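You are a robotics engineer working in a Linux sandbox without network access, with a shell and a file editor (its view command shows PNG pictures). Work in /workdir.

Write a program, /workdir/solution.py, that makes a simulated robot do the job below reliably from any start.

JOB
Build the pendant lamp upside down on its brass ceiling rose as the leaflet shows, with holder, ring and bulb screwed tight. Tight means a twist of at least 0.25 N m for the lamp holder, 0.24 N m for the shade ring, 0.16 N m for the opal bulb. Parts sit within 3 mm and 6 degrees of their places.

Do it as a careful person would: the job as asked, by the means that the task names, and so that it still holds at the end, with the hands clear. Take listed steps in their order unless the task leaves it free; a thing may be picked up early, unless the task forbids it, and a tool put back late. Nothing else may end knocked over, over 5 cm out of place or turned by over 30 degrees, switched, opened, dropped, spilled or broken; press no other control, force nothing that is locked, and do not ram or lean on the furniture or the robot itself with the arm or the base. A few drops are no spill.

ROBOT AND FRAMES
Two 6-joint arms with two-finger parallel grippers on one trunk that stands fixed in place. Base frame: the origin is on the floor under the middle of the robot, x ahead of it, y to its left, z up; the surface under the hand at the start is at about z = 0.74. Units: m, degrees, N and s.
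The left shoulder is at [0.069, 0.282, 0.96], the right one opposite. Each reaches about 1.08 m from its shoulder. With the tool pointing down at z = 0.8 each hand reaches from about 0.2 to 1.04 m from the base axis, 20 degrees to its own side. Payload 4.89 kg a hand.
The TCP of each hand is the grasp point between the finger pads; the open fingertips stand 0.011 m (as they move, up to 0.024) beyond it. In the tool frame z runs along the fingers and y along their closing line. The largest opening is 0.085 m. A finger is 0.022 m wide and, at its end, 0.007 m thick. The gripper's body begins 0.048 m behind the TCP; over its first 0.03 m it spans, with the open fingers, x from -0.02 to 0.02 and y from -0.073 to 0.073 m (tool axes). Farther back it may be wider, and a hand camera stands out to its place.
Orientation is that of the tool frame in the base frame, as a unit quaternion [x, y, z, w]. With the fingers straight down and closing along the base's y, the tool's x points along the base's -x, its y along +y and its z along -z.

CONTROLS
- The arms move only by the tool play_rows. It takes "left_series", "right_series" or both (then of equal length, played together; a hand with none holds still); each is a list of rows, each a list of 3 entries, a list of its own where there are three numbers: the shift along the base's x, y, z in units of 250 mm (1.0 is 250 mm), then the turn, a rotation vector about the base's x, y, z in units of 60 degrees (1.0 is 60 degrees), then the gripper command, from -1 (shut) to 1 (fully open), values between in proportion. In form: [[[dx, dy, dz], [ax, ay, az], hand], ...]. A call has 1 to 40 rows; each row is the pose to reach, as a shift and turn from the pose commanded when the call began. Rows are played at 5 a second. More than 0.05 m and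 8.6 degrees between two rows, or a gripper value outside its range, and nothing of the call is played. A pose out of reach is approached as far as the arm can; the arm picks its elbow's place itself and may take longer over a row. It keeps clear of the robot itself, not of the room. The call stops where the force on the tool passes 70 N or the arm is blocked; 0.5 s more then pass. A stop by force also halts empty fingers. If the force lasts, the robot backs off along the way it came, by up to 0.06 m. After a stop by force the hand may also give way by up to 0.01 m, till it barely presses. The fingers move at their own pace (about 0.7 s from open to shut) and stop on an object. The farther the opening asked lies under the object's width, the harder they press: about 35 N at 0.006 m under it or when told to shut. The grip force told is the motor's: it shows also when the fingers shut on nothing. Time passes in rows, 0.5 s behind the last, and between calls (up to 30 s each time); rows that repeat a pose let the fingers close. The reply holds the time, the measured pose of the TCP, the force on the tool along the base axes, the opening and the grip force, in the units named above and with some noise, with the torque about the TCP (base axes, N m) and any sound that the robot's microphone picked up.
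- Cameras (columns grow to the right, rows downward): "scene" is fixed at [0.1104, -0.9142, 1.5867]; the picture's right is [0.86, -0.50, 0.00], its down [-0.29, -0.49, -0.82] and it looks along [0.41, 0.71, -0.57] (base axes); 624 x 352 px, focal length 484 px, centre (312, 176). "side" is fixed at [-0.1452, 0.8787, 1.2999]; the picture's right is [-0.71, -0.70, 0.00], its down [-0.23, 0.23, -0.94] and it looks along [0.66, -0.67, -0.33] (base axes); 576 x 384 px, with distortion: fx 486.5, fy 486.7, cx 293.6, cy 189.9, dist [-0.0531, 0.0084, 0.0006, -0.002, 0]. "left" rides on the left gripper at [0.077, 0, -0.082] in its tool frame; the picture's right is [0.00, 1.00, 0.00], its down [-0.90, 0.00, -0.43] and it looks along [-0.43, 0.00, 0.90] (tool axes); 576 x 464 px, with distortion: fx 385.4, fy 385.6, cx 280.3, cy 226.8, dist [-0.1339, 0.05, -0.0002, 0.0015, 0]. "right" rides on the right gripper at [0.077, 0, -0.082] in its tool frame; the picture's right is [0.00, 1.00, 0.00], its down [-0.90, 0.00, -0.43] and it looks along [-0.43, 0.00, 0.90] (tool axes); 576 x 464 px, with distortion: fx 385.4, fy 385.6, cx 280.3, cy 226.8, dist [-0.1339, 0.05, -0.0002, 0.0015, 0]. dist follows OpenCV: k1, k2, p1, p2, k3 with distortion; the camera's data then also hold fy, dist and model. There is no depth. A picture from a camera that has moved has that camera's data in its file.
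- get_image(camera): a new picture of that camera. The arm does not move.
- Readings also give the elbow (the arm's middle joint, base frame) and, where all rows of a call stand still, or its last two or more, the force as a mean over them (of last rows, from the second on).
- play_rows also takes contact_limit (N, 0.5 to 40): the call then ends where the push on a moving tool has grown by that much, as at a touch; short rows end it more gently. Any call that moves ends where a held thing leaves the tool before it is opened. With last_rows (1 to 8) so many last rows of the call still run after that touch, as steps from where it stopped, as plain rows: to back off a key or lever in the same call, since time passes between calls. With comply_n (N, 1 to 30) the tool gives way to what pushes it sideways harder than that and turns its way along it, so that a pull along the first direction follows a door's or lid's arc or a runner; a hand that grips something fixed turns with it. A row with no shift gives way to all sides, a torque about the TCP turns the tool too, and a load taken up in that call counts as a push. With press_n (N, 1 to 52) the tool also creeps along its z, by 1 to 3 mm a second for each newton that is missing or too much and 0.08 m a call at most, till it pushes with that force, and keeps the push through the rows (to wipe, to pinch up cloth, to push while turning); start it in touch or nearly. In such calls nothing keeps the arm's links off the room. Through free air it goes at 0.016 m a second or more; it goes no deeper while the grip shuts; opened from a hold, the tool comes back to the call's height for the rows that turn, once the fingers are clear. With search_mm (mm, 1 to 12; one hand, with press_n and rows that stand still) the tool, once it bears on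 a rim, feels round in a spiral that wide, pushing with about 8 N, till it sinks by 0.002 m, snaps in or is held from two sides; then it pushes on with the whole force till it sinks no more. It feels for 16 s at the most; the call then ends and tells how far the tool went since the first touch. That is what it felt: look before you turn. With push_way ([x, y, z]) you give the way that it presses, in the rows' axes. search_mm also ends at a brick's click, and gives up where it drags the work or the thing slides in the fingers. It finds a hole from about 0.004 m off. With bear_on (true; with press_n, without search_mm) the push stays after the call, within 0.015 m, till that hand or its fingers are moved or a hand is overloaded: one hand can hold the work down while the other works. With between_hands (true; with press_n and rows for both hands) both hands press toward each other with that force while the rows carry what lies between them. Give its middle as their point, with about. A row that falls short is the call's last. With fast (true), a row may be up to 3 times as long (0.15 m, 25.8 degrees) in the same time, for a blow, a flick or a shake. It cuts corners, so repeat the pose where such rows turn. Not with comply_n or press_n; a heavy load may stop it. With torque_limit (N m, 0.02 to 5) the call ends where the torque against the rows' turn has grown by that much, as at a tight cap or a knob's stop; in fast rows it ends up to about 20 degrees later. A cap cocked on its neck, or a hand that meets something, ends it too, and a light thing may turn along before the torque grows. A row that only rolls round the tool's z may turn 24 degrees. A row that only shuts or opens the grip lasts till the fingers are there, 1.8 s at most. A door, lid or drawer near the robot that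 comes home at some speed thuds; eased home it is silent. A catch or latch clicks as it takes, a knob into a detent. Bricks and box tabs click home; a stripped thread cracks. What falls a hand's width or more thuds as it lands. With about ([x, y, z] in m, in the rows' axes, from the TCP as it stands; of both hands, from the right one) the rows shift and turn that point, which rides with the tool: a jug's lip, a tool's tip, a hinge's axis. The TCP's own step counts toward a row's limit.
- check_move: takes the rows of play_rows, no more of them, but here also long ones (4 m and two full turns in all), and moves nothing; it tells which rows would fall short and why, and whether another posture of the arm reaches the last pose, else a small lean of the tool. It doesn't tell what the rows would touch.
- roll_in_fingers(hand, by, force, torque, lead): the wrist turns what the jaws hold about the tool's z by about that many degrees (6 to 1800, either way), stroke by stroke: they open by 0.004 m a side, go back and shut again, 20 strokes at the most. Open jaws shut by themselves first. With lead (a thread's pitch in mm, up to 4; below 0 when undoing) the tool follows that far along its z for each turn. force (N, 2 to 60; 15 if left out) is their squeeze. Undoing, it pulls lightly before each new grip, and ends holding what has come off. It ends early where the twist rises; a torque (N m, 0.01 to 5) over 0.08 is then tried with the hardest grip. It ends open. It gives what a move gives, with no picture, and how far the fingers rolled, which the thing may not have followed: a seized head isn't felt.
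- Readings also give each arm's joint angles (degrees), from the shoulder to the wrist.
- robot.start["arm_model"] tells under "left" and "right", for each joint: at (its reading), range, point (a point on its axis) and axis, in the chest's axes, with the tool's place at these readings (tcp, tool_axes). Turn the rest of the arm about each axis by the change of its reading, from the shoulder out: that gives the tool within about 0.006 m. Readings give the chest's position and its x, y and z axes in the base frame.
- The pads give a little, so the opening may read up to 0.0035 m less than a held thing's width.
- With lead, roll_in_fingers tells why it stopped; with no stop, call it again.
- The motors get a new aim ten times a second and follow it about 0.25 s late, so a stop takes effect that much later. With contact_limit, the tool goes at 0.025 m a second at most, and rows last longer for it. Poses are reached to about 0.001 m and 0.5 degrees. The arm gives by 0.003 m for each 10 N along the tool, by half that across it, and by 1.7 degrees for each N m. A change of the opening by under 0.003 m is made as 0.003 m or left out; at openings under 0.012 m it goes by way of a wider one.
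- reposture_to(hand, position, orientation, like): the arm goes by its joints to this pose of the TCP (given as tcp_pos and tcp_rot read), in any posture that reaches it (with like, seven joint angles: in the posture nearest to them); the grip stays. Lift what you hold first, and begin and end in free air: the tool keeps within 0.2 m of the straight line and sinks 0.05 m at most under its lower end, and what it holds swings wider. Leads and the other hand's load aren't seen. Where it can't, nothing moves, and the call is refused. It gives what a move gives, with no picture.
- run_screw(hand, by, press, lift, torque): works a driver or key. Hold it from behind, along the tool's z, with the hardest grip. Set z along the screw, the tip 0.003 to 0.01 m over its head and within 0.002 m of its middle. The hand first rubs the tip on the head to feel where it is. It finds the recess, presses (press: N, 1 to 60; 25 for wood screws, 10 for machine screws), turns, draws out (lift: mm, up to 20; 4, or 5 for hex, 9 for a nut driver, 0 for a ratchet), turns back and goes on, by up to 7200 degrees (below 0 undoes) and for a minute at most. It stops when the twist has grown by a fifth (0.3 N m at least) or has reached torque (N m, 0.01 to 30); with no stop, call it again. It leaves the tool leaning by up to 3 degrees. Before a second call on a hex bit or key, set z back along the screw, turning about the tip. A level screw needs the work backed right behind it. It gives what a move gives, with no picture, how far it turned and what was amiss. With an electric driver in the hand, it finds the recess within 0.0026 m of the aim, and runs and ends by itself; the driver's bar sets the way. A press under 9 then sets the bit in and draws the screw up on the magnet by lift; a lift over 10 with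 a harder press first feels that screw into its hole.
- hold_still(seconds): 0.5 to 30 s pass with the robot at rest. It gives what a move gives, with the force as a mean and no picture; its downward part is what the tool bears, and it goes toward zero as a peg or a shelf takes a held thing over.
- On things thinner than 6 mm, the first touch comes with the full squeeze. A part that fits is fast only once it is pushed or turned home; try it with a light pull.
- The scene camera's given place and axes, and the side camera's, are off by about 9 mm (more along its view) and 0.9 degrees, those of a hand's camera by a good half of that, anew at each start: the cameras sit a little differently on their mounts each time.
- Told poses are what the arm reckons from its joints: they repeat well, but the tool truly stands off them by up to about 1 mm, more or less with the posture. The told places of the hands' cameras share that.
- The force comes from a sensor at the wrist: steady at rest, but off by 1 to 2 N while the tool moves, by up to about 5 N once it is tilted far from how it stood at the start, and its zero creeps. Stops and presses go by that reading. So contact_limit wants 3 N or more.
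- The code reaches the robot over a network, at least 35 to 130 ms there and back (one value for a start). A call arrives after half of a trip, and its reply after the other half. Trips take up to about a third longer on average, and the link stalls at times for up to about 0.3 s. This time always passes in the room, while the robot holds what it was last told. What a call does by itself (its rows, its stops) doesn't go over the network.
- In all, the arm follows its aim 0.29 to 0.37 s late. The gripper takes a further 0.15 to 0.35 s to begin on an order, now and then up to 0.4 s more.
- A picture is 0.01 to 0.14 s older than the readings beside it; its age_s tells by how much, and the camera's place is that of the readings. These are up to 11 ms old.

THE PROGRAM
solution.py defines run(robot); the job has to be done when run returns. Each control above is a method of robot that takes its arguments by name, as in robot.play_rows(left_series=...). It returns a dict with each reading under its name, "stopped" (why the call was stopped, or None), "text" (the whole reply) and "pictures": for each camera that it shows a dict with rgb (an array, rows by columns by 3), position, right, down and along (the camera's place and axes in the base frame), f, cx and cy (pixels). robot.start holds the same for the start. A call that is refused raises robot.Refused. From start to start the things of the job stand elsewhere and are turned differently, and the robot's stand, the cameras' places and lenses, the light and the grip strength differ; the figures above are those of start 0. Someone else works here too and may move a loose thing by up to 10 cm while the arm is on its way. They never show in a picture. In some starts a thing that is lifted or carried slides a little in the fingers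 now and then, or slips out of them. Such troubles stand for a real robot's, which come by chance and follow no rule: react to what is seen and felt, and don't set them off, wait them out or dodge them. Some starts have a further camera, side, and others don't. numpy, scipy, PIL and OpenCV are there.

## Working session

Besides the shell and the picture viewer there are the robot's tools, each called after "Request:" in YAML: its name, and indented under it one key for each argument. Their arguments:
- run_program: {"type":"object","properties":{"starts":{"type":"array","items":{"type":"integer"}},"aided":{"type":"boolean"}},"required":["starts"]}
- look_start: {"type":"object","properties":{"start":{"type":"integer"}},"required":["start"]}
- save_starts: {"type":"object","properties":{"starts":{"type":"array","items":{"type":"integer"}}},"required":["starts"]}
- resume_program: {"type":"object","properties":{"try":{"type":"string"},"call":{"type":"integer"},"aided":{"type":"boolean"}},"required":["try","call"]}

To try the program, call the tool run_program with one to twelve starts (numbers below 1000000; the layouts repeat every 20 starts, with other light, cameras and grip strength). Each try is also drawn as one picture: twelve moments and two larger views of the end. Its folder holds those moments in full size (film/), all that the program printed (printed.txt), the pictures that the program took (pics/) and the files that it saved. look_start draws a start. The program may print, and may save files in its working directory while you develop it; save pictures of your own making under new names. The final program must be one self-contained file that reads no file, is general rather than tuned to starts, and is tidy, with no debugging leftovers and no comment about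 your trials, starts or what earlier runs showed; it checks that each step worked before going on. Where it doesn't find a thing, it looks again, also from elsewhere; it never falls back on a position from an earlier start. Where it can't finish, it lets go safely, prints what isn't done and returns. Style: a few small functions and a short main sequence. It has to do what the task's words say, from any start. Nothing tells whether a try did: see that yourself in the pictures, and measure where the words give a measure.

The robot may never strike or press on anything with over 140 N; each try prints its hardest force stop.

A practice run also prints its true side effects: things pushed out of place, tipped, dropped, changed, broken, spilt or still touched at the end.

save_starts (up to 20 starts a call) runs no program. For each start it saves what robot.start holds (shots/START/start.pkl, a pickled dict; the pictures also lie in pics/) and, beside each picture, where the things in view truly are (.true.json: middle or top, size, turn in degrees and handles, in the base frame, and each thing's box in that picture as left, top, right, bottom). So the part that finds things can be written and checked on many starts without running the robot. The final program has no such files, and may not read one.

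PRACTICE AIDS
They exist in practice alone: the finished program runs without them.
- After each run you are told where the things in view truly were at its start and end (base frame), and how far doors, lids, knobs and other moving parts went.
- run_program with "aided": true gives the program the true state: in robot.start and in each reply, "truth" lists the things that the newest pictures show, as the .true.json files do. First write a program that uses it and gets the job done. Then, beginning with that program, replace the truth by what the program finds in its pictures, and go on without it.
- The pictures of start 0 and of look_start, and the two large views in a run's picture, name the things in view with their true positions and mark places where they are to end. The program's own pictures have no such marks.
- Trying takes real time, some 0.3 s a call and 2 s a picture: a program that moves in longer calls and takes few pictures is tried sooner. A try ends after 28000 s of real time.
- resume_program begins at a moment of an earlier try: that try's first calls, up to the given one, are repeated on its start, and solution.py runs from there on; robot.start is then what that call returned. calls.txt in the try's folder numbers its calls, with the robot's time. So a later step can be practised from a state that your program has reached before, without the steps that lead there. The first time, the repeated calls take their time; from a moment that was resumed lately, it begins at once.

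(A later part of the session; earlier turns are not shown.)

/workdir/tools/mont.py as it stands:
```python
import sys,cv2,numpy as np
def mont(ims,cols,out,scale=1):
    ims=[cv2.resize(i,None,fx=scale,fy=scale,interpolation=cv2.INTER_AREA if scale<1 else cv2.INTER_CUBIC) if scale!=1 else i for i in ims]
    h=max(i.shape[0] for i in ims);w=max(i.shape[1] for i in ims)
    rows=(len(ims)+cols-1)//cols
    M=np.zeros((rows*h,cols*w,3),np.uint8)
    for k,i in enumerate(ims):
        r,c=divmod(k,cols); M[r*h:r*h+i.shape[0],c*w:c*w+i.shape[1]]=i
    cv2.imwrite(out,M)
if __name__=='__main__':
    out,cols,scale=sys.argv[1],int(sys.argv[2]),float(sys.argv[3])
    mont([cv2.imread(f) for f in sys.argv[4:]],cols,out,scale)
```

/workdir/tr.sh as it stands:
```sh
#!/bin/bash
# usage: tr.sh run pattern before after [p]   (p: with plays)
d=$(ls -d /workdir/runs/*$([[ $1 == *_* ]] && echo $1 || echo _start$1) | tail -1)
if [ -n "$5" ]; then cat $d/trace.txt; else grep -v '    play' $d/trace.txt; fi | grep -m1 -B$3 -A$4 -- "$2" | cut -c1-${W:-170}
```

```bash
cd /workdir && cat runs/045_start121/printed.txt; echo; cat runs/045_start128/printed.txt; cat tools/dev.py; cat tools/ov.py
```

```text
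Trouble: the left arm stopped in row 4 (left hand): the held thing left the tool; the commanded pose is now th
Trouble: the left arm stopped in row 13 (left hand): the held thing left the tool; the commanded pose is now t
Trouble: the gasket isn't where it seems to be.
Trouble: the fingers didn't get hold of the gasket.
The lamp is built.

Trouble: the left arm stopped in row 4 (left hand): the held thing left the tool; the commanded pose is now th
Trouble: the left arm stopped in row 6 (left hand): the held thing left the tool; the commanded pose is now th
Trouble: the left arm stopped in row 4 (left hand): the held thing left the tool; the commanded pose is now th
Trouble: the fingers met something on their way to the gasket.
Trouble: the fingers met something on their way to the gasket.
Trouble: the fingers met something on their way to the gasket.
The lamp is built.

# ---------------------------------------------------------------- development aids
import pickle, time, functools, builtins
np.set_printoptions(suppress=True, precision=4, linewidth=200)
LOG, TRACE, NOW = [], [], [0]
def say(*a): TRACE.append(f'{NOW[0]:.0f} '+' '.join(str(x) for x in a))
def print(*a): say('PRINT', *a); builtins.print(*[str(x)[:110] for x in a])
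_look = Arm.look
def _logged_look(self):
    gi = self.robot.get_image; box = {}
    class Spy:
        @staticmethod
        def get_image(camera): box.update(gi(camera=camera)); return box
    real, self.robot = self.robot, Spy
    try: v = _look(self)
    finally: self.robot = real
    v.n = len(LOG)
    LOG.append(dict(picture=v.picture, tcp=v.tcp, gap=v.gap, mount=self.mount.copy(), grey=v.grey, side=self.side, t=self.reply['t'], bodies=[], truth=box.get('truth')))
    say('  look', v.n)
    return v
Arm.look = _logged_look
def mark(v, *bodies):
    if hasattr(v, 'n'): LOG[v.n]['bodies'] += [(b.kind, b.foot, b.axis, b.support) for b in bodies if b is not None]
def state(a):
    return ' '.join(str(x) for x in (a.side[0], (a.pos*1000).round(1), 'tilt', round(float(np.degrees(np.arccos(min(1,-a.rot.apply(UP)[2])))),1), 'F', a.force, 'T', a.torque[2], 'gap', round(a.gap*1000, 1), a.squeeze, 'w', a.wrist, (a.reply['stopped'] or '').replace('stopped in row','stop').replace(' hand)',')')[:120], extra(a.reply)))
def show(a, tag=''): say(tag, state(a))
def extra(r):
    return ' | '.join(l for l in r['text'].split('\n') if not l.startswith(('left_', 'right_', 't:', 'chest', 'stopped')) and 'joints allow' not in l)[:200]
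_play = Arm.play; CALLS = [0]
def _logged_play(self, steps, **o):
    r = _play(self, steps, **o); NOW[0] = self.reply['t']; CALLS[0] += 1
    say('    play', CALLS[0]+len(LOG), ','.join(f'{k[:5]}={v}' for k, v in o.items()), state(self)); return r
Arm.play = _logged_play
Body.__repr__ = lambda b: f"<{b.kind} {((b.foot-UP*TABLE)*1000).round(1)}" + (f" ax {b.axis.round(2)}" if b.tilt > .01 else '') + f" s{b.support:.2f}>"
Arm.__repr__ = lambda a: a.side
def wrap(name, after=None):
    f = globals().get(name)
    if f is None: return
    @functools.wraps(f)
    def g(*a, **k):
        if after is None: say('>>', name, *[x.kind if isinstance(x, Step) else x for x in a if isinstance(x, (str, Step, Arm))])
        r = f(*a, **k)
        if after: after(r, *a)
        return r
    globals()[name] = g
for n in 'get_bearings tip_up pick insert screw tighten unhook press_home fit_part stand_bulb find_rose take_hold set_down find_stack retire free_hands'.split(): wrap(n)
wrap('recognise', lambda r, v, b, o: (mark(v, r or b), say('  recognise', r, r and round(v.paint(r, o), 2))))
wrap('check_hold', lambda r, a, v, o: (mark(v, r), say('  hold', r, round(180 - a.held.tilt))))
wrap('follow', lambda r, v, s, o=(): (mark(v, *s), say('  follow', r, s[0])))
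wrap('measure', lambda r, v, lamp, st: (r and mark(v, r), LOG[v.n].update(inspect=STEPS.index(st), lamp=lamp[0].foot), say('  measure', r, r and round(v.paint(r, lamp), 2))))
wrap('calibrate', lambda r, v: say('  mount', None if r is None else (r*1000).round(1)))
wrap('building_site', lambda r, b: say('  site', ((r-b.lamp[0].foot)*1000).round(), b.lamp[0], {x.kind: int(apart(x.middle, b.lamp[0].foot)*1000) for x in b.loose}))
wrap('plan_grasp', lambda r, b, body, g: say('  plan', body, r[1], 'cost', round(r[0], 1), (r[3]*DOWN.inv()).as_euler('ZYX', degrees=True).round(), np.round(r[1].posture(r[2], r[3]), 2)))
_run = run
def run(robot):
    t0 = time.process_time()
    try:
        _run(robot)
    finally:
        say('cpu', round(time.process_time()-t0))
        for e in LOG: e['picture'] = dict(e['picture'], rgb=cv2.imencode('.png', e['picture']['rgb'])[1])
        pickle.dump(LOG, open('log.pkl', 'wb')); open('trace.txt', 'w').write('\n'.join(TRACE)+'\n')
import sys,pickle,glob,numpy as np,cv2
from mont import mont
src=''.join(open(f).read() for f in sorted(glob.glob('/workdir/src/[abcd]*.py'))); exec(src)
def rundir(r): return sorted(glob.glob('/workdir/runs/'+(str(r) if '_' in str(r) else f'*_start{r}')))[-1]
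def load(r):
    L=pickle.load(open(rundir(r)+'/log.pkl','rb'))
    for e in L:
        if e['picture']['rgb'].ndim<3: e['picture']['rgb']=cv2.imdecode(e['picture']['rgb'],1)
    return L
def view(e): return View(e['picture'],e['tcp'],e['gap'],e['mount'],e.get('grey'))
def draw(e,n='',bodies=None,sc=1,dots=True):
    v=view(e); im=cv2.resize(e['picture']['rgb'][...,::-1].copy(),None,fx=sc,fy=sc,interpolation=cv2.INTER_CUBIC if sc>1 else cv2.INTER_AREA)
    B=bodies if bodies is not None else [Body(*b[:3]) for b in e['bodies']]
    if dots:
        cs,_=cv2.findContours(v.open.astype(np.uint8),cv2.RETR_LIST,cv2.CHAIN_APPROX_SIMPLE); cv2.drawContours(im,[(c*sc).astype(int) for c in cs],-1,(120,60,0))
        for b in B:
            for u in v.lines(b,[o for o in B if o is not b and o.kind!=b.kind])[1]:
                x,y=np.round((u+.5)*sc-.5).astype(int)
                if 0<=y<im.shape[0] and 0<=x<im.shape[1]: im[y,x]=(255,0,255)
    im=im[::-1,::-1].copy(); cv2.putText(im,f"{n} {e['side'][0]} t{e['t']:.0f}",(5,im.shape[0]-8),0,.5,(0,255,255)); return im
if __name__=='__main__':
    L=load(sys.argv[1]); sc=float(sys.argv[2]); cols=int(sys.argv[3]); idx=[int(i) for i in sys.argv[4:]] or range(len(L))
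    mont([draw(L[i],i%len(L),sc=abs(sc),dots=sc>0) for i in idx],cols,'/workdir/tmp/a.png')
```

View /workdir/runs/045_start120/film/02_99s.png

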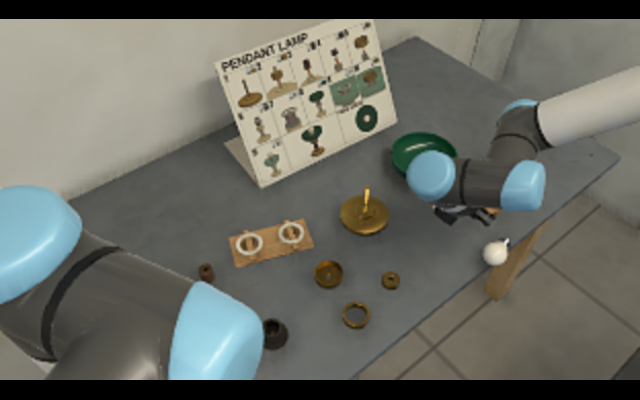

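```bash
cd /workdir; for d in runs/04[0-5]_start*; do [ -f $d/trace.txt ] && awk -v d=$(basename $d) '/>> pick/{k=$4} /left the tool/ && /play/{print d, k, $0}' $d/trace.txt | cut -c1-130; done
```

```text
040_start102  705     play 14  r [668.  -92.8 929.3] tilt 0.4 F [ 0.2 -0.9 -0.2] T -0.02 gap 44.8 0.4 w 33.1 stop 11 (right): the 
040_start102  733     play 30  r [667.  -92.4 929.5] tilt 0.2 F [ 0.3 -1.1 -0.3] T -0.03 gap 43.6 0.0 w 19.6 stop 11 (right): the 
040_start102  763     play 47  r [667.4 -92.6 930.5] tilt 0.2 F [ 0.2 -1.1 -0.4] T -0.04 gap 44.4 0.0 w 20.5 stop 11 (right): the 
040_start102  790     play 61  r [666.1 -91.1 919.6] tilt 0.1 F [ 0.2 -1.4 -0.3] T -0.03 gap 46.4 1.8 w 17.6 stop 9 (right): the h
041_start102  706     play 14  r [672.9 -87.1 918.4] tilt 0.4 F [ 0.2 -1.4 -0.1] T -0.02 gap 42.8 0.1 w 35.1 stop 1 (right): the h
041_start102  742     play 42 conta=30 r [667.5 -93.3 918.7] tilt 0.1 F [ 0.6 -0.9  0.1] T -0.03 gap 54.8 0.1 w 35.5 stop 3 (right
044_start114 holder 368     play 218 conta=8 l [797.7 -31.9 913.2] tilt 0.8 F [ 0.8  0.4 -0.1] T 0.01 gap 26.4 1.4 w 2.6 stop 1 (l
044_start114 gasket 572     play 341  l [791.   98.8 925.5] tilt 0.2 F [-0.1  0.6 -0.8] T -0.02 gap 0.0 22.6 w -15.9 stop 4 (left)
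044_start115 shade 706     play 382  r [600.4 -20.4 970.8] tilt 5.7 F [ 0.8 -0.4 -0.1] T 0.02 gap 0.0 20.3 w -0.5 stop 8 (right): 
044_start115 gasket 850     play 465  l [792.4 152.5 950.4] tilt 0.7 F [-0.9  0.2 -0.4] T -0.03 gap 0.0 20.6 w -13.9 stop 8 (left)
044_start117 sleeve 185     play 98  l [665.6  -4.3 895.5] tilt 0.3 F [-1.  -0.3  0. ] T -0.01 gap 0.0 22.8 w 12.9 stop 6 (left): 
044_start117 gasket 602     play 328  l [705.6 -63.4 930.1] tilt 0.6 F [ 0.1  0.  -0.8] T 0.01 gap 0.0 22.5 w 1.5 stop 9 (left): t
044_start118 bulb 96     play 51  r [ 695.6 -499.2  829.4] tilt 40.0 F [1.7 0.  0.7] T -0.13 gap 42.8 0.0 w 63.8 stop 6 (right): t
044_start118 gasket 805     play 458  l [908.6 183.2 926.7] tilt 0.3 F [-0.4 -0.4  0. ] T 0.01 gap 0.0 18.2 w 37.2 stop 5 (left): 
045_start120 bulb 98     play 51  r [ 535.  -200.2  830.2] tilt 39.8 F [-1.   0.3  0.4] T 0.13 gap 43.6 0.1 w 58.0 stop 6 (right):
045_start120 collar 470     play 263  r [649.2 -35.2 891.3] tilt 0.2 F [-0.3  0.3 -0.5] T 0.01 gap 13.2 1.7 w 1.1 stop 6 (right): 
045_start121 gasket 572     play 340  l [830.9 287.4 913. ] tilt 0.1 F [-0.2 -0.6 -0.4] T 0.01 gap 0.0 18.1 w -0.5 stop 4 (left): 
045_start121 gasket 643     play 372  l [754.3  79.  951.2] tilt 0.1 F [0.5 0.3 0.2] T 0.02 gap 0.0 18.1 w 3.4 stop 13 (left): the
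045_start122 shade 655     play 358  r [ 814.8 -424.1  926.2] tilt 0.3 F [ 0.9 -0.9 -0.9] T -0.04 gap 0.0 32.3 w -4.4 stop 4 (righ
045_start122 gasket 776     play 425  l [795.3  81.8 951.1] tilt 0.2 F [-0.1 -0.4  0.4] T 0.02 gap 0.0 30.2 w 3.3 stop 9 (left): t
045_start127 bulb 116     play 65  r [ 562.7 -111.5  820.4] tilt 40.0 F [ 0.1  1.  -1.9] T 0.08 gap 43.2 0.0 w 6.1 stop 5 (right):
045_start127 collar 216     play 122  l [750.  326.4 890.2] tilt 0.0 F [-0.4 -0.6  0.9] T 0.0 gap 0.0 19.0 w -3.2 stop 3 (left): t
045_start128 collar 173     play 87  l [566.4 197.2 892. ] tilt 0.3 F [ 0.3 -0.8  0. ] T -0.01 gap 0.0 18.8 w 6.5 stop 4 (left): t
045_start128 spacer 302     play 164  l [570.3 418.4 828. ] tilt 0.4 F [ 0.2 -0.3 -0.4] T -0.01 gap 0.0 20.1 w -0.4 stop 6 (left):
045_start128 gasket 669     play 372  l [656.1 109.3 929.8] tilt 0.7 F [ 0.3 -0.6 -0.4] T 0.01 gap 0.0 20.9 w -13.7 stop 4 (left):
045_start131 sleeve 199     play 117  l [967.2 144.5 836.8] tilt 17.8 F [-0.6 -0.1 -0.9] T 0.01 gap 0.0 33.6 w -6.6 stop 5 (left):
045_start131 ring 690     play 426  r [861.7 -51.3 927.1] tilt 0.0 F [ 0.9 -0.6 -0.9] T 0.0 gap 7.7 2.0 w 14.0 stop 5 (right): the
```

```bash
cd /workdir && for r in 044_start118 045_start127; do echo == $r; grep -v '    play' runs/$r/trace.txt | grep -m8 'recognise <bulb\|PRINT' | cut -c1-150; done; echo; ./tr.sh 045_start121 'left the tool' 6 60
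```

```text
== 044_start118
68   recognise <bulb [ 671.  -549.2   12.8] ax [0.44 0.87 0.22] s0.89> 0.96
83   recognise <bulb [ 670.8 -548.9   12.8] ax [0.44 0.87 0.22] s0.92> 0.96
96 PRINT Trouble: the right arm stopped in row 6 (right hand): the held thing left the tool; the commanded pose is now the measured one.
116   recognise <bulb [ 757.9 -360.8   12.8] ax [-0.58 -0.78  0.22] s0.93> 0.97
137   recognise <bulb [ 757.6 -360.8   12.8] ax [-0.58 -0.78  0.22] s0.93> 0.96
142 PRINT Trouble: the fingers met something on their way to the bulb.
148   recognise <bulb [ 757.7 -360.9   12.8] ax [-0.58 -0.78  0.22] s0.92> 0.96
169   recognise <bulb [ 758.1 -361.    12.8] ax [-0.58 -0.78  0.22] s0.92> 0.97
== 045_start127
91   recognise <bulb [ 514.  -138.1   12.8] ax [0.86 0.47 0.22] s0.90> 0.96
105   recognise <bulb [ 513.7 -138.2   12.8] ax [0.86 0.46 0.22] s0.90> 0.95
116 PRINT Trouble: the right arm stopped in row 5 (right hand): the held thing left the tool; the commanded pose is now the measured one.
143   recognise <bulb [ 509.8 -133.7   12.8] ax [0.9  0.38 0.22] s0.88> 0.96
158   recognise <bulb [ 509.6 -133.6   12.8] ax [0.9  0.38 0.22] s0.90> 0.96
193   recognise <bulb [ 564.5 -309.3    4. ] s0.79> 0.97
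216 PRINT Trouble: the left arm stopped in row 3 (left hand): the held thing left the tool; the commanded pose is now the measured one.
1002   recognise <bulb [ 564.5 -309.6    4. ] s0.77> 0.96

552   site [0. 0. 0.] <rose [747.   65.6   0. ] s0.00> {'ring': 229, 'gasket': 259, 'block': 335, 'bulb': 335}
552 >> pick gasket
552   plan <gasket [831.9 310.3  15. ] s0.97> left cost 8.9 [0. 0. 0.] [ 0.67 -0.  ]
562   look 46
562   recognise <gasket [831.1 310.8  15. ] s0.90> 0.94
571 >> insert left gasket
572 PRINT Trouble: the left arm stopped in row 4 (left hand): the held thing left the tool; the commanded pose is now the measured one.
572 >> free_hands
574 >> fit_part gasket
579   look 47
579   follow True <rose [747.4  65.7   0. ] s0.00>
579   measure None None
587   look 48
587   follow True <rose [747.8  65.9   0. ] s0.00>
587   measure None None
595   look 49
595   follow True <rose [748.6  66.    0. ] s0.00>
595   measure None None
608   look 50
610   look 51
613   look 52
613   site [0. 0. 0.] <rose [748.6  66.    0. ] s0.00> {'gasket': 257, 'ring': 230, 'block': 336, 'bulb': 336}
613 >> pick gasket
613   plan <gasket [832.4 309.2  10.8] ax [-0.05 -0.01  1.  ] s0.98> left cost 12.7 [30. -3. -1.] [ 0.67 30.01]
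628   look 53
628   recognise <gasket [829.9 308.3  14.2] ax [-0.01 -0.    1.  ] s0.90> 0.93
638 >> insert left gasket
643 PRINT Trouble: the left arm stopped in row 13 (left hand): the held thing left the tool; the commanded pose is now the measured one.
643 >> free_hands
645 >> fit_part gasket
649   look 54
649   follow True <rose [747.4  65.7   0. ] s0.00>
649   measure None None
656   look 55
656   follow True <rose [747.9  66.2   0. ] s0.00>
656   measure None None
664   look 56
664   follow True <rose [748.6  66.    0. ] s0.00>
664   measure None None
676   look 57
677   look 58
680   look 59
688   look 60
690   look 61
692   look 62
701   look 63
704   look 64
705   look 65
708   look 66
708 >> pick gasket
708   plan <gasket [762.4 131.4 147.6] ax [-0.28 -0.06  0.96] s0.83> left cost 2.2 [ 15. -17.  -1.] [ 0.62 30.49]
714   look 67
714   recognise None None
717   look 68
719   look 69
722   look 70
732   look 71
734   look 72
737   look 73
744   look 74
746   look 75
748   look 76
751   look 77
751   plan <gasket [762.2 130.8 148.1] ax [-0.28 -0.05  0.96] s0.85> left cost 2.0 [ 15. -16.  -1.] [ 0.62 30.43]
756   look 78
756   recognise None None
758   look 79
```

```bash
cd /workdir && ./tr.sh 045_start128 'met something' 26 50 p | grep -v '    play [0-9]*  '; cat tools/x_drop.py 2>/dev/null | head -50
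```

```text
683   look 57
683   follow True <rose [797.5  -7.4   0. ] s0.00>
683   measure None None
690   look 58
690   follow True <rose [797.9  -8.3   0. ] s0.00>
690   measure None None
701   look 59
703   look 60
706   look 61
706   site [0. 0. 0.] <rose [797.9  -8.3   0. ] s0.00> {'gasket': 220, 'ring': 278, 'bulb': 308, 'shade': 200, 'block': 307}
706 >> pick gasket
706   plan <gasket [648.4 154.    2.4] ax [ 0.06 -0.18  0.98] s1.00> right cost 7.9 [59. -7.  8.] [ 0.7  29.77]
726     play 394 conta=8 r [670.1 138.3 806.8] tilt 11.2 F [-0.7  0.   0.9] T -0.01 gap 19.2 0.0 w 29.8  
726   look 62
726   recognise <gasket [647.5 153.7   8.1] ax [ 0.17 -0.26  0.95] s0.88> 0.94
730     play 397 conta=4 r [671.7 137.2 768.1] tilt 17.9 F [-0.6  0.4  2.3] T -0.02 gap 18.9 0.1 w 33.0 stop 9 (right): the force on the tool changed by as much as was as
730 PRINT Trouble: the fingers met something on their way to the gasket.
730 >> free_hands
733 >> fit_part gasket
739     play 402 conta=8 r [798.4  -8.4 920. ] tilt 0.2 F [-0.4 -0.1  0.8] T 0.01 gap 60.1 0.1 w -0.1  
739   look 63
739   follow True <rose [797.5  -7.2   0. ] s0.00>
739   measure None None
746   look 64
746   follow True <rose [797.6  -6.8   0. ] s0.00>
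746   measure None None
753   look 65
753   follow True <rose [797.8  -6.6   0. ] s0.00>
753   measure None None
753   site [0. 0. 0.] <rose [797.8  -6.6   0. ] s0.00> {'gasket': 219, 'ring': 279, 'bulb': 309, 'shade': 202, 'block': 308}
753 >> pick gasket
753   plan <gasket [647.5 153.7   8.1] ax [ 0.17 -0.26  0.95] s0.88> right cost 6.6 [30.  1. 18.] [0.7  2.81]
770     play 412 conta=8 r [663.  128.2 815.8] tilt 18.0 F [-0.3 -0.5  0.7] T -0.03 gap 19.2 0.0 w 2.5  
770   look 66
770   recognise <gasket [647.6 153.8   8.1] ax [ 0.18 -0.26  0.95] s0.87> 0.94
778     play 418 conta=4 r [662.8 128.3 767.4] tilt 17.9 F [-0.8 -0.1  1.5] T -0.04 gap 19.2 0.0 w 3.0 stop 12 (right): the force on the tool changed by as much as was as
778 PRINT Trouble: the fingers met something on their way to the gasket.
778 >> free_hands
780 >> fit_part gasket
786     play 423 conta=8 r [798.2  -6.3 918.7] tilt 0.3 F [-0.5 -0.6  0.6] T 0.0 gap 60.5 0.1 w -0.1  
786   look 67
786   follow True <rose [797.3  -7.3   0. ] s0.00>
786   measure None None
792   look 68
792   follow True <rose [797.6  -6.9   0. ] s0.00>
792   measure None None
800   look 69


# practice only: lets chosen parts fall once while they are carried, to exercise the recovery
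_plain_play = Arm.play; _todo = {}; _rng = [None]; _cur = [None]
_plain_insert = insert
def insert(bench, arm, stack, step):
    _cur[0] = STEPS.index(step) if step in STEPS else -1
    try: return _plain_insert(bench, arm, stack, step)
    finally: _cur[0] = None
def _dropping_play(self, steps, **o):
    if _rng[0] is None:
        _rng[0] = np.random.default_rng(int(abs(self.robot.start['left_tcp_pos'][0])*1e5))
    if self.held is not None and _cur[0] in DROP and apart(steps[-1][0], 0) > 0.06:
        lo, hi = DROP.pop(_cur[0]); k = self.held.kind; real = self.robot; first = int(_rng[0].uniform(lo, hi) * len(steps)); key = f'{self.side}_series'
        class Spy:
            @staticmethod
            def play_rows(**a):
                for row in a[key][first:]: row[2] = min(1.0, (PARTS[k].width + 0.012) / 0.0425 - 1)
                return real.play_rows(**a)
        self.robot = Spy
        try: _plain_play(self, steps[:first + 5], **o)
        finally: self.robot = real
        raise Trouble('test drop ' + k)
    return _plain_play(self, steps, **o)
Arm.play = _dropping_play
DROP = {5: (0, .3), 7: (.3, .7), 8: (.3, .7)}
```

```bash
cd /workdir && awk '$1>=756 && $1<1150' runs/045_start121/trace.txt | grep -v '    play [0-9]*  \|look' | cut -c1-170 | head -70; python3 tools/ov.py 045_start121 1 2 54 56 67 78; cp tmp/a.png tmp/b.png; python3 tools/ov.py 045_start128 1 2 62 66
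```

```text
756   recognise None None
796     play 456 conta=8 l [ 737.7  -17.9 1021.2] tilt 14.8 F [ 0.3 -0.5 -0.2] T 0.0 gap 85.2 0.0 w 20.9  left hand out of reach, approached as far as the arm can: row 1 
796   plan <gasket [761.7 130.  149.4] ax [-0.26 -0.04  0.96] s0.82> left cost 1.8 [ 15. -15.  -2.] [ 0.63 30.29]
801   recognise None None
824     play 472 conta=8 r [ 673.6  -58.6 1091.5] tilt 15.3 F [-0.6 -0.1 -0.8] T 0.0 gap 85.2 0.1 w -17.7  
838     play 482 conta=8 l [ 738.9  -16.8 1021.7] tilt 14.9 F [ 0.8 -0.1 -0.4] T -0.02 gap 85.2 0.1 w 20.9  left hand out of reach, approached as far as the arm can: row 
838   plan <gasket [762.3 131.1 147.7] ax [-0.28 -0.05  0.96] s0.84> left cost 2.1 [ 15. -16.  -2.] [ 0.62 30.36]
845   recognise None None
887     play 507 conta=8 l [ 737.   -18.4 1020.6] tilt 14.9 F [ 1.  -0.6  0.1] T -0.02 gap 85.2 0.0 w 21.0  left hand out of reach, approached as far as the arm can: row 
887   plan <gasket [761.9 130.5 148.5] ax [-0.29 -0.05  0.95] s0.84> left cost 2.0 [ 15. -17.  -2.] [ 0.62 30.47]
892   recognise None None
930     play 532 conta=8 l [ 739.7  -18.1 1021.3] tilt 14.5 F [ 0.6 -0.1  0.8] T 0.01 gap 85.2 0.1 w 20.9  left hand out of reach, approached as far as the arm can: row 1
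930 PRINT Trouble: the gasket isn't where it seems to be.
930 >> free_hands
934 >> fit_part gasket
937     play 537 conta=8 l [747.6  66.2 919.4] tilt 0.1 F [ 0.9 -0.5  0.7] T 0.02 gap 60.4 0.1 w -0.4  
937   follow True <rose [746.9  65.7   0. ] s0.00>
937   measure None None
945   follow True <rose [747.9  66.2   0. ] s0.00>
945   measure None None
953   follow True <rose [748.9  66.1   0. ] s0.00>
953   measure None None
953 >> pick gasket
953   plan <gasket [762.2 130.8 148.6] ax [-0.27 -0.05  0.96] s0.84> left cost 2.0 [ 15. -16.  -1.] [ 0.63 30.47]
965   recognise None None
1003     play 569 conta=8 l [ 737.4  -17.9 1021. ] tilt 14.8 F [ 1.  -0.2  0.6] T 0.01 gap 85.2 0.0 w 21.0  left hand out of reach, approached as far as the arm can: row 
1003   plan <gasket [762.1 130.9 147.6] ax [-0.29 -0.05  0.96] s0.85> right cost 2.1 [ 46. -14. -10.] [ 0.74 16.04]
1014   recognise <gasket [761.9 133.4 147.6] ax [-0.29 -0.04  0.96] s0.52> 0.38
1022     play 578 conta=4 r [771.9 116.1 913.4] tilt 17.4 F [-1.5 -0.3 -0.1] T 0.04 gap 18.7 0.0 w 15.7  
1024 PRINT Trouble: the fingers didn't get hold of the gasket.
1024 >> free_hands
1026 >> fit_part gasket
1037     play 586 conta=8 l [748.5  66.  919.8] tilt 0.4 F [ 1.   0.6 -0.8] T 0.0 gap 60.0 0.0 w 0.1  
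1037   follow True <rose [747.2  65.5   0. ] s0.00>
1037   measure None None
1045   follow True <rose [747.7  66.3   0. ] s0.00>
1045   measure None None
1052   follow True <rose [748.5  66.1   0. ] s0.00>
1052   measure None None
1052 >> pick gasket
1052   plan <gasket [761.9 133.4 147.6] ax [-0.29 -0.04  0.96] s0.52> left cost 2.3 [ 15. -17.  -2.] [ 0.62 30.14]
1064   recognise None None
1073   plan <gasket [759.5 115.5 132.1] ax [-0.13 -0.41  0.9 ] s0.92> right cost 8.5 [ 75. -25.  -1.] [ 0.71 50.12]
1081     play 604 conta=8 l [ 479.8  479.9 1079.8] tilt 0.4 F [0.4 0.1 0.5] T 0.01 gap 85.2 0.2 w -26.6  
1088     play 606 conta=8 r [779.   99.6 942.4] tilt 25.2 F [-0.6 -0.6 -1.4] T -0.04 gap 18.4 0.1 w 49.9  
1088   recognise <gasket [759.3 115.2 134.5] ax [-0.1  -0.44  0.89] s0.92> 0.93
1095     play 612 conta=4 r [779.3  99.4 895. ] tilt 26.4 F [-1.1 -0.9  0.3] T -0.04 gap 18.4 0.1 w 51.1  
1099 >> insert right gasket
1104     play 618 conta=8 r [756.5  44.7 943.7] tilt 0.8 F [-0.7 -0.3 -0.1] T 0.01 gap 10.0 23.6 w -4.7  
1104   hold <gasket [748.2  66.1 180.9] ax [ 0.   -0.01  1.  ] s0.89> 1
1104   follow True <rose [748.6  65.8   0. ] s0.00>
1106     play 621 conta=8 r [756.4  44.8 923.3] tilt 1.0 F [-0.7 -1.2 -0.2] T 0.05 gap 10.0 23.6 w -4.8  
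1106   hold <gasket [748.2  66.  160.2] ax [ 0. -0.  1.] s0.94> 1
1106   follow True <rose [748.5  66.1   0. ] s0.00>
1112     play 627 conta=4 r [756.1  45.8 909.9] tilt 1.0 F [-0.8 -1.3  1. ] T 0.05 gap 10.0 23.4 w -4.9 stop 4 (right): the force on the tool changed by as much as was as
1125     play 632 conta=8 l [749.   64.7 920.5] tilt 0.2 F [1.2 0.6 0.6] T 0.02 gap 60.4 0.1 w 0.0  
1125   follow True <rose [747.5  65.7   0. ] s0.00>
1125   measure <gasket [748.5  64.8 121.6] s0.88> 0.9
1125 >> fit_part ring
1125   site [0. 0. 0.] <rose [747.5  65.7   0. ] s0.00> {'ring': 230, 'bulb': 335, 'block': 335}
1125 >> pick ring
1125   plan <ring [ 608.2 -117.4    0. ] s0.95> right cost 1.3 [15.  0.  0.] [ 0.51 -1.66]
1142     play 637 conta=8 r [ 608.5 -117.6  810.1] tilt 0.3 F [-0.8 -0.4 -0.1] T 0.03 gap 68.4 0.0 w -1.3  
1142   recognise <ring [ 608.5 -117.7    0. ] s0.84> 0.95
1148     play 643 conta=4 r [ 608.4 -117.5  766.8] tilt 0.4 F [-0.5  0.7 -0.4] T 0.02 gap 68.4 0.0 w -1.3  
```

```bash
cd /workdir && cat src/b*
```

```text
# ---- Seeing

class View:
    """A picture of a hand camera. The mount is the camera's shift and turn from its told place."""

    def __init__(self, picture, tcp, gap, mount, grey=None):
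        self.picture, self.tcp, self.gap = picture, np.array(tcp), gap
        self.told = Rot.from_matrix(np.c_[picture["right"], picture["down"], picture["along"]]).as_matrix()
        self.tool = Rot.from_matrix(self.told @ CAMERA_AXES.T)
        self.set_mount(mount)
        self.tones = cv2.GaussianBlur(np.sqrt(picture["rgb"].astype(np.float32) + 4), (0, 0), 0.8)
        self.slopes = np.stack(np.gradient(self.tones, axis=(1, 0)), -1)
        self.open = self.past_fingers(1.2 * MM if mount.any() else 7 * MM)
        self.grey = np.median(self.tones[self.open], axis=0) if grey is None else grey
        self.colours = self.sort_colours()

    def set_mount(self, mount):
        self.axes = self.told @ Rot.from_rotvec(mount[3:]).as_matrix()
        self.eye = self.tcp + self.tool.apply(CAMERA_AT) + self.told @ mount[:3]

    def sort_colours(self):
        """A mask for each material, by its colour against the table's grey."""
        red, green, blue = np.moveaxis(2 * np.log(self.tones / self.grey), 2, 0)
        light, ruddy, yellow = (red + green + blue) / 3, red - green, green - blue
        cold = ruddy < -0.14
        warm = ~cold & ((ruddy + yellow > 0.28) | (yellow > 0.2))
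        dusk = cv2.blur(np.clip(light, -0.8, 0) * self.open, (101, 101)).clip(-0.3)
        masks = {"green": cold, "brass": warm & (yellow > 1.85 * ruddy),
                 "oak": warm & (yellow < 1.85 * ruddy) & (light > -0.7),
                 "walnut": warm & (yellow < 1.25 * ruddy) & (light < -0.15),
                 "black": ~warm & ~cold & (light < -0.55), "white": ~warm & ~cold & (light > 0.28 + dusk)}
        return {name: mask & self.open for name, mask in masks.items()}

    def past_fingers(self, margin):
        """The mask of the pixels that the gripper doesn't hide."""
        mask = np.ones(self.tones.shape[:2], np.uint8)
        pad, tip = self.gap / 2 - margin, tip_reach(self.gap) + margin
        finger = (0.011, [(pad, tip), (pad + 0.013 + 2 * margin, tip),
                          (pad, tip - 0.04), (pad + 0.019 + 2 * margin, tip - 0.04)])
        links = (0.016, [(pad + 0.001, tip - 0.039), (pad + 0.034 + 2 * margin, tip - 0.043),
                         (0.075, -0.05), (min(pad + 0.001, 0.02), -0.05)])
        for side in (1, -1):
            for half, corners in (finger, links):
                box = [(x, side * y, z) for y, z in corners for x in (half + margin, -half - margin)]
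                pixels = self.project(self.tcp + self.tool.apply(box)).astype(np.int32)
                cv2.fillConvexPoly(mask, cv2.convexHull(pixels), 0)
        mask[:3] = mask[-3:] = mask[:, :3] = mask[:, -3:] = 0
        return mask > 0

    def project(self, points):
        p = self.picture
        local = (points - self.eye) @ self.axes
        x, y = np.moveaxis(local[..., :2] / np.maximum(local[..., 2:], 0.005), -1, 0)
        k1, k2, p1, p2, k3 = p.get("dist", np.zeros(5))
        r = np.minimum(x * x + y * y, 1.5)
        gain = 1 + r * (k1 + r * (k2 + r * k3))
        u = x * gain + 2 * p1 * x * y + p2 * (r + 2 * x * x)
        v = y * gain + p1 * (r + 2 * y * y) + 2 * p2 * x * y
        return np.stack([u * p["f"] + p["cx"], v * p.get("fy", p["f"]) + p["cy"]], -1)

    def nudge(self, point, pixels):
        """The level shift that moves a point by so many pixels."""
        rates = (self.project(point + MM * np.array([X, Y])) - self.project(point)) / MM
        return np.r_[np.linalg.lstsq(rates.T, pixels, rcond=None)[0], 0]

    def ground(self, pixel, z):
        """The place at this height that a pixel shows."""
        p = self.picture
        ray = self.axes @ [(pixel[0] - p["cx"]) / p["f"], (pixel[1] - p["cy"]) / p["f"], 1]
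        place = self.eye + ray * (z - self.eye[2]) / min(ray[2], -0.1)
        return place + self.nudge(place, pixel - self.project(place))

    def shadow(self, body):
        """The mask of the pixels that a part covers."""
        mask, rings = np.zeros(self.open.shape, np.uint8), np.round(self.project(body.rings()) * 8).astype(np.int32)
        quads = np.stack([rings, np.roll(rings, 1, 0), np.roll(rings, (1, 1), (0, 1)), np.roll(rings, 1, 1)], 2)
        for quad in quads.reshape(-1, 4, 2):
            cv2.fillConvexPoly(mask, quad, 1, shift=3)
        return (mask > 0) & self.open

    def shows(self, body):
        """The share of a part that lies in the picture, clear of the fingers."""
        return read(self.open, self.project(body.rings())).mean()

    def sees(self, points, solids):
        """Which points are hidden neither by the gripper nor by these parts."""
        rays = points[:, None] + unit(self.eye - points)[:, None] * np.r_[1:30:0.7, 30:160:1.5][:, None] * MM
        seen = read(self.open, self.project(points))
        for solid in solids:
            seen[seen] = ~solid.contains(rays[seen]).any(1)
        return seen

    def paint(self, body, others=()):
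        """The share of a part's visible faces that has its colour."""
        skin = body.skin()
        pixels = self.project(skin)
        areas = abs(np.linalg.det(np.stack([pixels - self.project(body.rings()), pixels - np.roll(pixels, 1, 1)], -1)))
        areas *= self.sees(skin.reshape(-1, 3), [body, *others]).reshape(areas.shape)
        return (areas * read(self.colours[PARTS[body.kind].colour], pixels)).sum() / max(areas.sum(), 1)

    def lines(self, body, others=()):
        """The visible points of a part's outline, their pixels, and the outline's normals there."""
        points, tangents = body.outline(self.eye)
        seen = self.sees(points, [body, *others])
        points, pixels = points[seen], self.project(points[seen])
        ahead = unit(self.project(points + 0.1 * MM * tangents[seen]) - pixels)
        return points, pixels, ahead[:, ::-1] * [1, -1]

    def edges(self, pixels, normals, width):
        """Along each normal: how many pixels off the likeliest edge lies, and a weight for it."""
        if not len(pixels):
            return np.zeros(0), np.zeros(0)
        offsets = np.arange(-width - 1, width + 1.01, 0.25)
        spots = (pixels[:, None] + normals[:, None] * offsets[:, None]).astype(np.float32)
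        tones = cv2.remap(self.tones, spots[..., 0], spots[..., 1], cv2.INTER_CUBIC, borderMode=cv2.BORDER_REPLICATE)
        rise = np.linalg.norm(tones[:, 4:] - tones[:, :-4], axis=2)
        before, here, after, offsets = rise[:, :-2], rise[:, 1:-1], rise[:, 2:], offsets[3:-3]
        peaks = (here >= before) & (here > after)
        best = np.arange(len(pixels)), (peaks * here * np.exp(-(offsets / width) ** 2)).argmax(1)
        fine = 0.125 * (before - after)[best] / np.minimum((before - 2 * here + after)[best], -1e-6)
        return offsets[best[1]] + fine * peaks[best], np.clip(here[best] / 0.4 - 0.25, 0, 1) * peaks[best]

    def pull(self, points, normals, pivot):
        """Pixels along the normals for each unit of shift and of turn about the pivot."""
        rates = (self.project(points[:, None] + 1e-5 * np.eye(3)) - self.project(points)[:, None]) / 1e-5
        across = (rates * normals[:, None]).sum(2)
        return np.c_[across, np.cross(points - pivot, across)]


def read(image, pixels):
    """The image's values at these pixels, or at the nearest of its border."""
    columns = np.clip(pixels[..., 0] + 0.5, 0, image.shape[1] - 1).astype(int)
    return image[np.clip(pixels[..., 1] + 0.5, 0, image.shape[0] - 1).astype(int), columns]


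def freedoms(shifts=(), turns=()):
    """Ways in which a part may be off, one to a row, each as long as is likely (m, degrees)."""
    return np.array([np.r_[s, 0, 0, 0] for s in shifts] + [np.r_[0, 0, 0, np.radians(t)] for t in turns])


def slide(view, body, first, second, others=()):
    """Shifts a part by up to these two vectors to where its outline best meets the picture's edges."""
    points, pixels, normals = view.lines(body, others)
    if len(points) < 10:
        return body
    keep = slice(None, None, 1 + len(points) // 150)
    moves = [view.project(points[keep] + way) - pixels[keep] for way in (first, second)]
    counts = [2 * int(min(np.linalg.norm(m, axis=1).mean() / 1.3, 22)) + 3 for m in moves]
    a, b = (g.ravel() for g in np.meshgrid(*[np.linspace(-1, 1, n) for n in counts]))
    slopes = read(view.slopes, pixels[keep] + a[:, None, None] * moves[0] + b[:, None, None] * moves[1])
    across, along = (np.linalg.norm(np.einsum("gpcd,pd->gpc", slopes, n), axis=2)
                     for n in (normals[keep], normals[keep, ::-1] * [1, -1]))
    best = np.tanh(np.maximum(across - along, 0) / 0.7).mean(1).argmax()
    return body.moved(a[best] * first + b[best] * second)


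def fit(view, body, ways, others=()):
    """Moves a part in the given ways onto the edges; its support is the share of its outline found."""
    widths = (3, 2, 1.5, 1.5)
    if body.kind == "shade":  # so large that the least tilt shows
        ways, widths = np.r_[ways, freedoms([UP * MM], [X, Y])], (8, 5, 3, 2, 1.5)
    total, support = np.zeros(len(ways)), 0.0
    for width in widths:
        points, pixels, normals = view.lines(body, others)
        if len(points) < 20:
            return body.moved(0)
        rates, step = view.pull(points, normals, body.middle) @ ways.T, 0 * total
        offsets, strength = view.edges(pixels, normals, width)
        for _ in range(4):
            weighted = rates.T * strength / (1 + ((offsets - rates @ step) / (0.3 * width)) ** 2)
            step = np.linalg.solve(weighted @ rates + np.eye(len(ways)), weighted @ offsets - total)
        total, twist = total + step, step @ ways
        body = body.moved(twist[:3], Rot.from_rotvec(twist[3:]))
        support = np.mean(strength * (abs(offsets - rates @ step) < 0.9))
    body.support, body.view = support, view
    return body


def overlap(a, b):
    return np.count_nonzero(a & b) / max(np.count_nonzero(a | b), 1)


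def cover(view, body, centre):
    """Shifts a part, level, till the middle of its shadow lies on a pixel."""
    body = body.moved(view.ground(centre, body.middle[2]) - body.middle)
    for _ in range(2):
        sums = cv2.moments(view.shadow(body).view(np.uint8))
        if sums["m00"]:
            body = body.moved(view.nudge(body.middle, centre - np.array([sums["m10"], sums["m01"]]) / sums["m00"]))
    return body


def refine(view, body, reach, others=()):
    """A resting part, moved level onto its edges in the picture."""
    new = fit(view, slide(view, body, X * reach, Y * reach, others), freedoms([X * 0.01, Y * 0.01], [UP * 10]), others)
    level = Body(body.kind, at_height(new.foot, body.foot[2]), body.axis if body.tilt < 1 else new.axis)
    level.support, level.view = new.support, view
    return level


def refine_freely(view, body, reach, others=()):
    """The same, but at any height and slant if that fits clearly better: a fallen part may lean on something."""
    free = level = refine(view, body, reach, others)
    for _ in range(0 if body.kind in ("rose", "block") else 3):
        free = fit(view, free, freedoms(np.eye(3) * 5 * MM, np.eye(3) * 3), others)
    differs = abs(free.middle[2] - level.middle[2]) > 2.5 * MM or free.axis @ level.axis < 0.993
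    possible = cloud([free])[:, 2].min() > TABLE - 6 * MM
    return free if differs and possible and free.support > level.support + 0.1 else level


def unexplained(view, colour, things):
    """The mask of a colour, without what these things account for."""
    known = np.zeros(view.open.shape, np.uint8)
    for thing in sorted(things, key=lambda thing: thing.foot[2]):
        known[view.shadow(thing)] = PARTS[thing.kind].colour == colour
    return view.colours[colour] & (cv2.dilate(known, np.ones((5, 5))) == 0)


def sightings(view, poses, others=(), improve=refine):
    """The patches of a part's colour that have its shape too, as parts scored by how well they match."""
    colour = unexplained(view, PARTS[poses[0].kind].colour, others)
    _, labels, stats, centres = cv2.connectedComponentsWithStats(colour.view(np.uint8))
    for label in np.flatnonzero(stats[1:, 4] > 60) + 1:
        place = view.ground(centres[label], poses[0].middle[2])
        across = np.ptp(view.project(poses[0].moved(place - poses[0].middle).rings()), axis=(0, 1)).max()
        if not 0.55 < stats[label, 2:4].max() / across < 1.6:
            continue
        patch = labels == label
        body = max((cover(view, pose, centres[label]) for pose in poses), key=lambda b: overlap(view.shadow(b), patch))
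        if overlap(view.shadow(body), patch) > 0.25:
            body = improve(view, body, min(body.radius / 2, 0.014), others)
            body.score = body.support * np.sqrt(overlap(view.shadow(body), patch)) * view.shows(body)
            yield body


def landmarks(views, shapes, *details):
    """The sightings in these pictures in groups, one for each thing, the surest first."""
    groups, seen = [], [body for view in views for poses in shapes for body in sightings(view, poses, *details)]
    for body in sorted(seen, key=lambda body: -body.score):
        near = [group for group in groups if apart(group[0].middle, body.middle) < max(group[0].radius, 0.025)]
        if body.score > 0.3 and not near:
            groups.append([body])
        elif body.score > 0.3 and near[0][0].kind == body.kind:
            near[0].append(body)
    return groups


def solve_mount(views, groups):
    """The camera's mount with which each thing shows at one place from all sides, the things, and the usual miss."""
    seen = [(i, b.view, b.along(0.015), b.view.project(b.along(0.015)))
            for i, group in enumerate(groups) for b in group]

    def misses(guess):
        for view in views:
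            view.set_mount(guess[:6])
        places = guess[6:].reshape(-1, 2)
        pixels = [view.project(at_height(places[i], point[2])) - pixel for i, view, point, pixel in seen]
        return np.concatenate([guess[:6] * 30] + pixels)

    first = np.concatenate([np.zeros(6)] + [group[0].foot[:2] for group in groups])
    best = least_squares(misses, first, loss="soft_l1", f_scale=0.3, x_scale=MM).x
    things = [group[0].moved(at_height(place - group[0].foot[:2], 0))
              for group, place in zip(groups, best[6:].reshape(-1, 2))]
    return best[:6], things, np.percentile(abs(misses(best)), 80)


def calibrate(views):
    """The mount from the things in these pictures, or None where they don't agree on one."""
    shapes = [resting(kind)[0] for kind in PARTS if kind not in ("bulb", "gasket")]
    groups = [group for group in landmarks(views, shapes) if group[0].score > 0.6]
    for reach in (4 * MM, 2 * MM, 0):
        if not groups:
            return None
        mount, things, miss = solve_mount(views, groups)
        if reach:
            groups = [[refine(view, thing, reach) for view in views if view.shows(thing) > 0.6] for thing in things]
            groups = list(filter(None, ([body for body in group if body.support > 0.6] for group in groups)))
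    return mount if miss < 0.7 and len({body.view for group in groups for body in group}) >= len(views) - 1 else None
```

View /workdir/tmp/b.png

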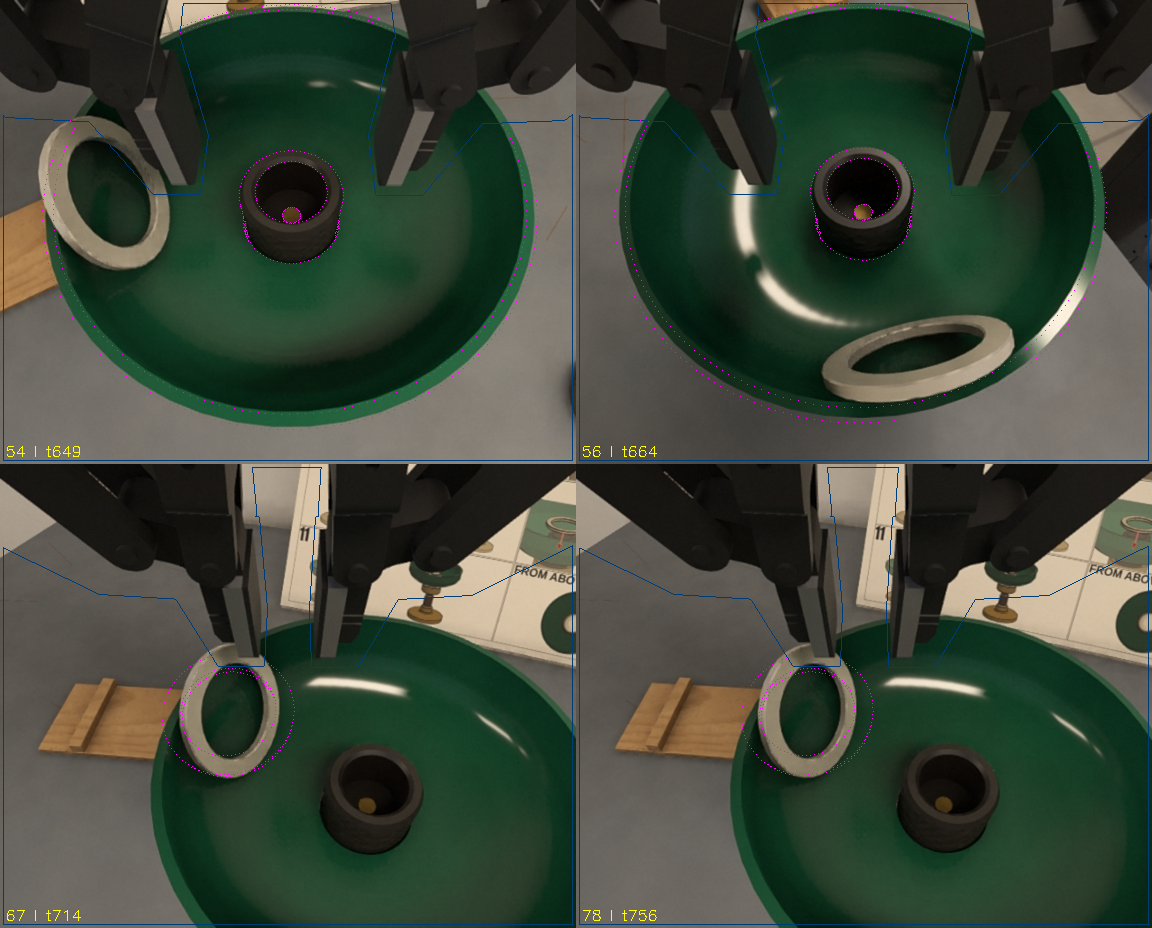

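View /workdir/tmp/a.png

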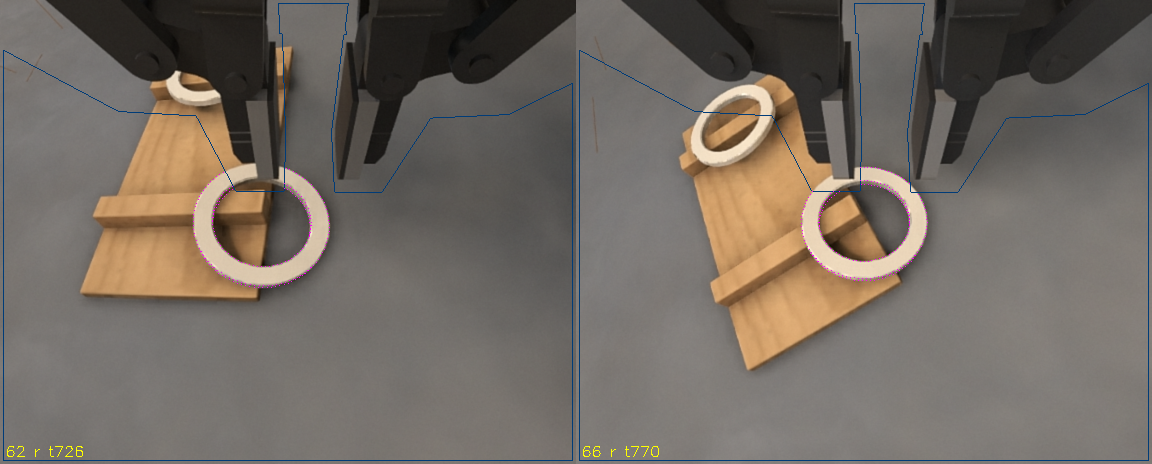

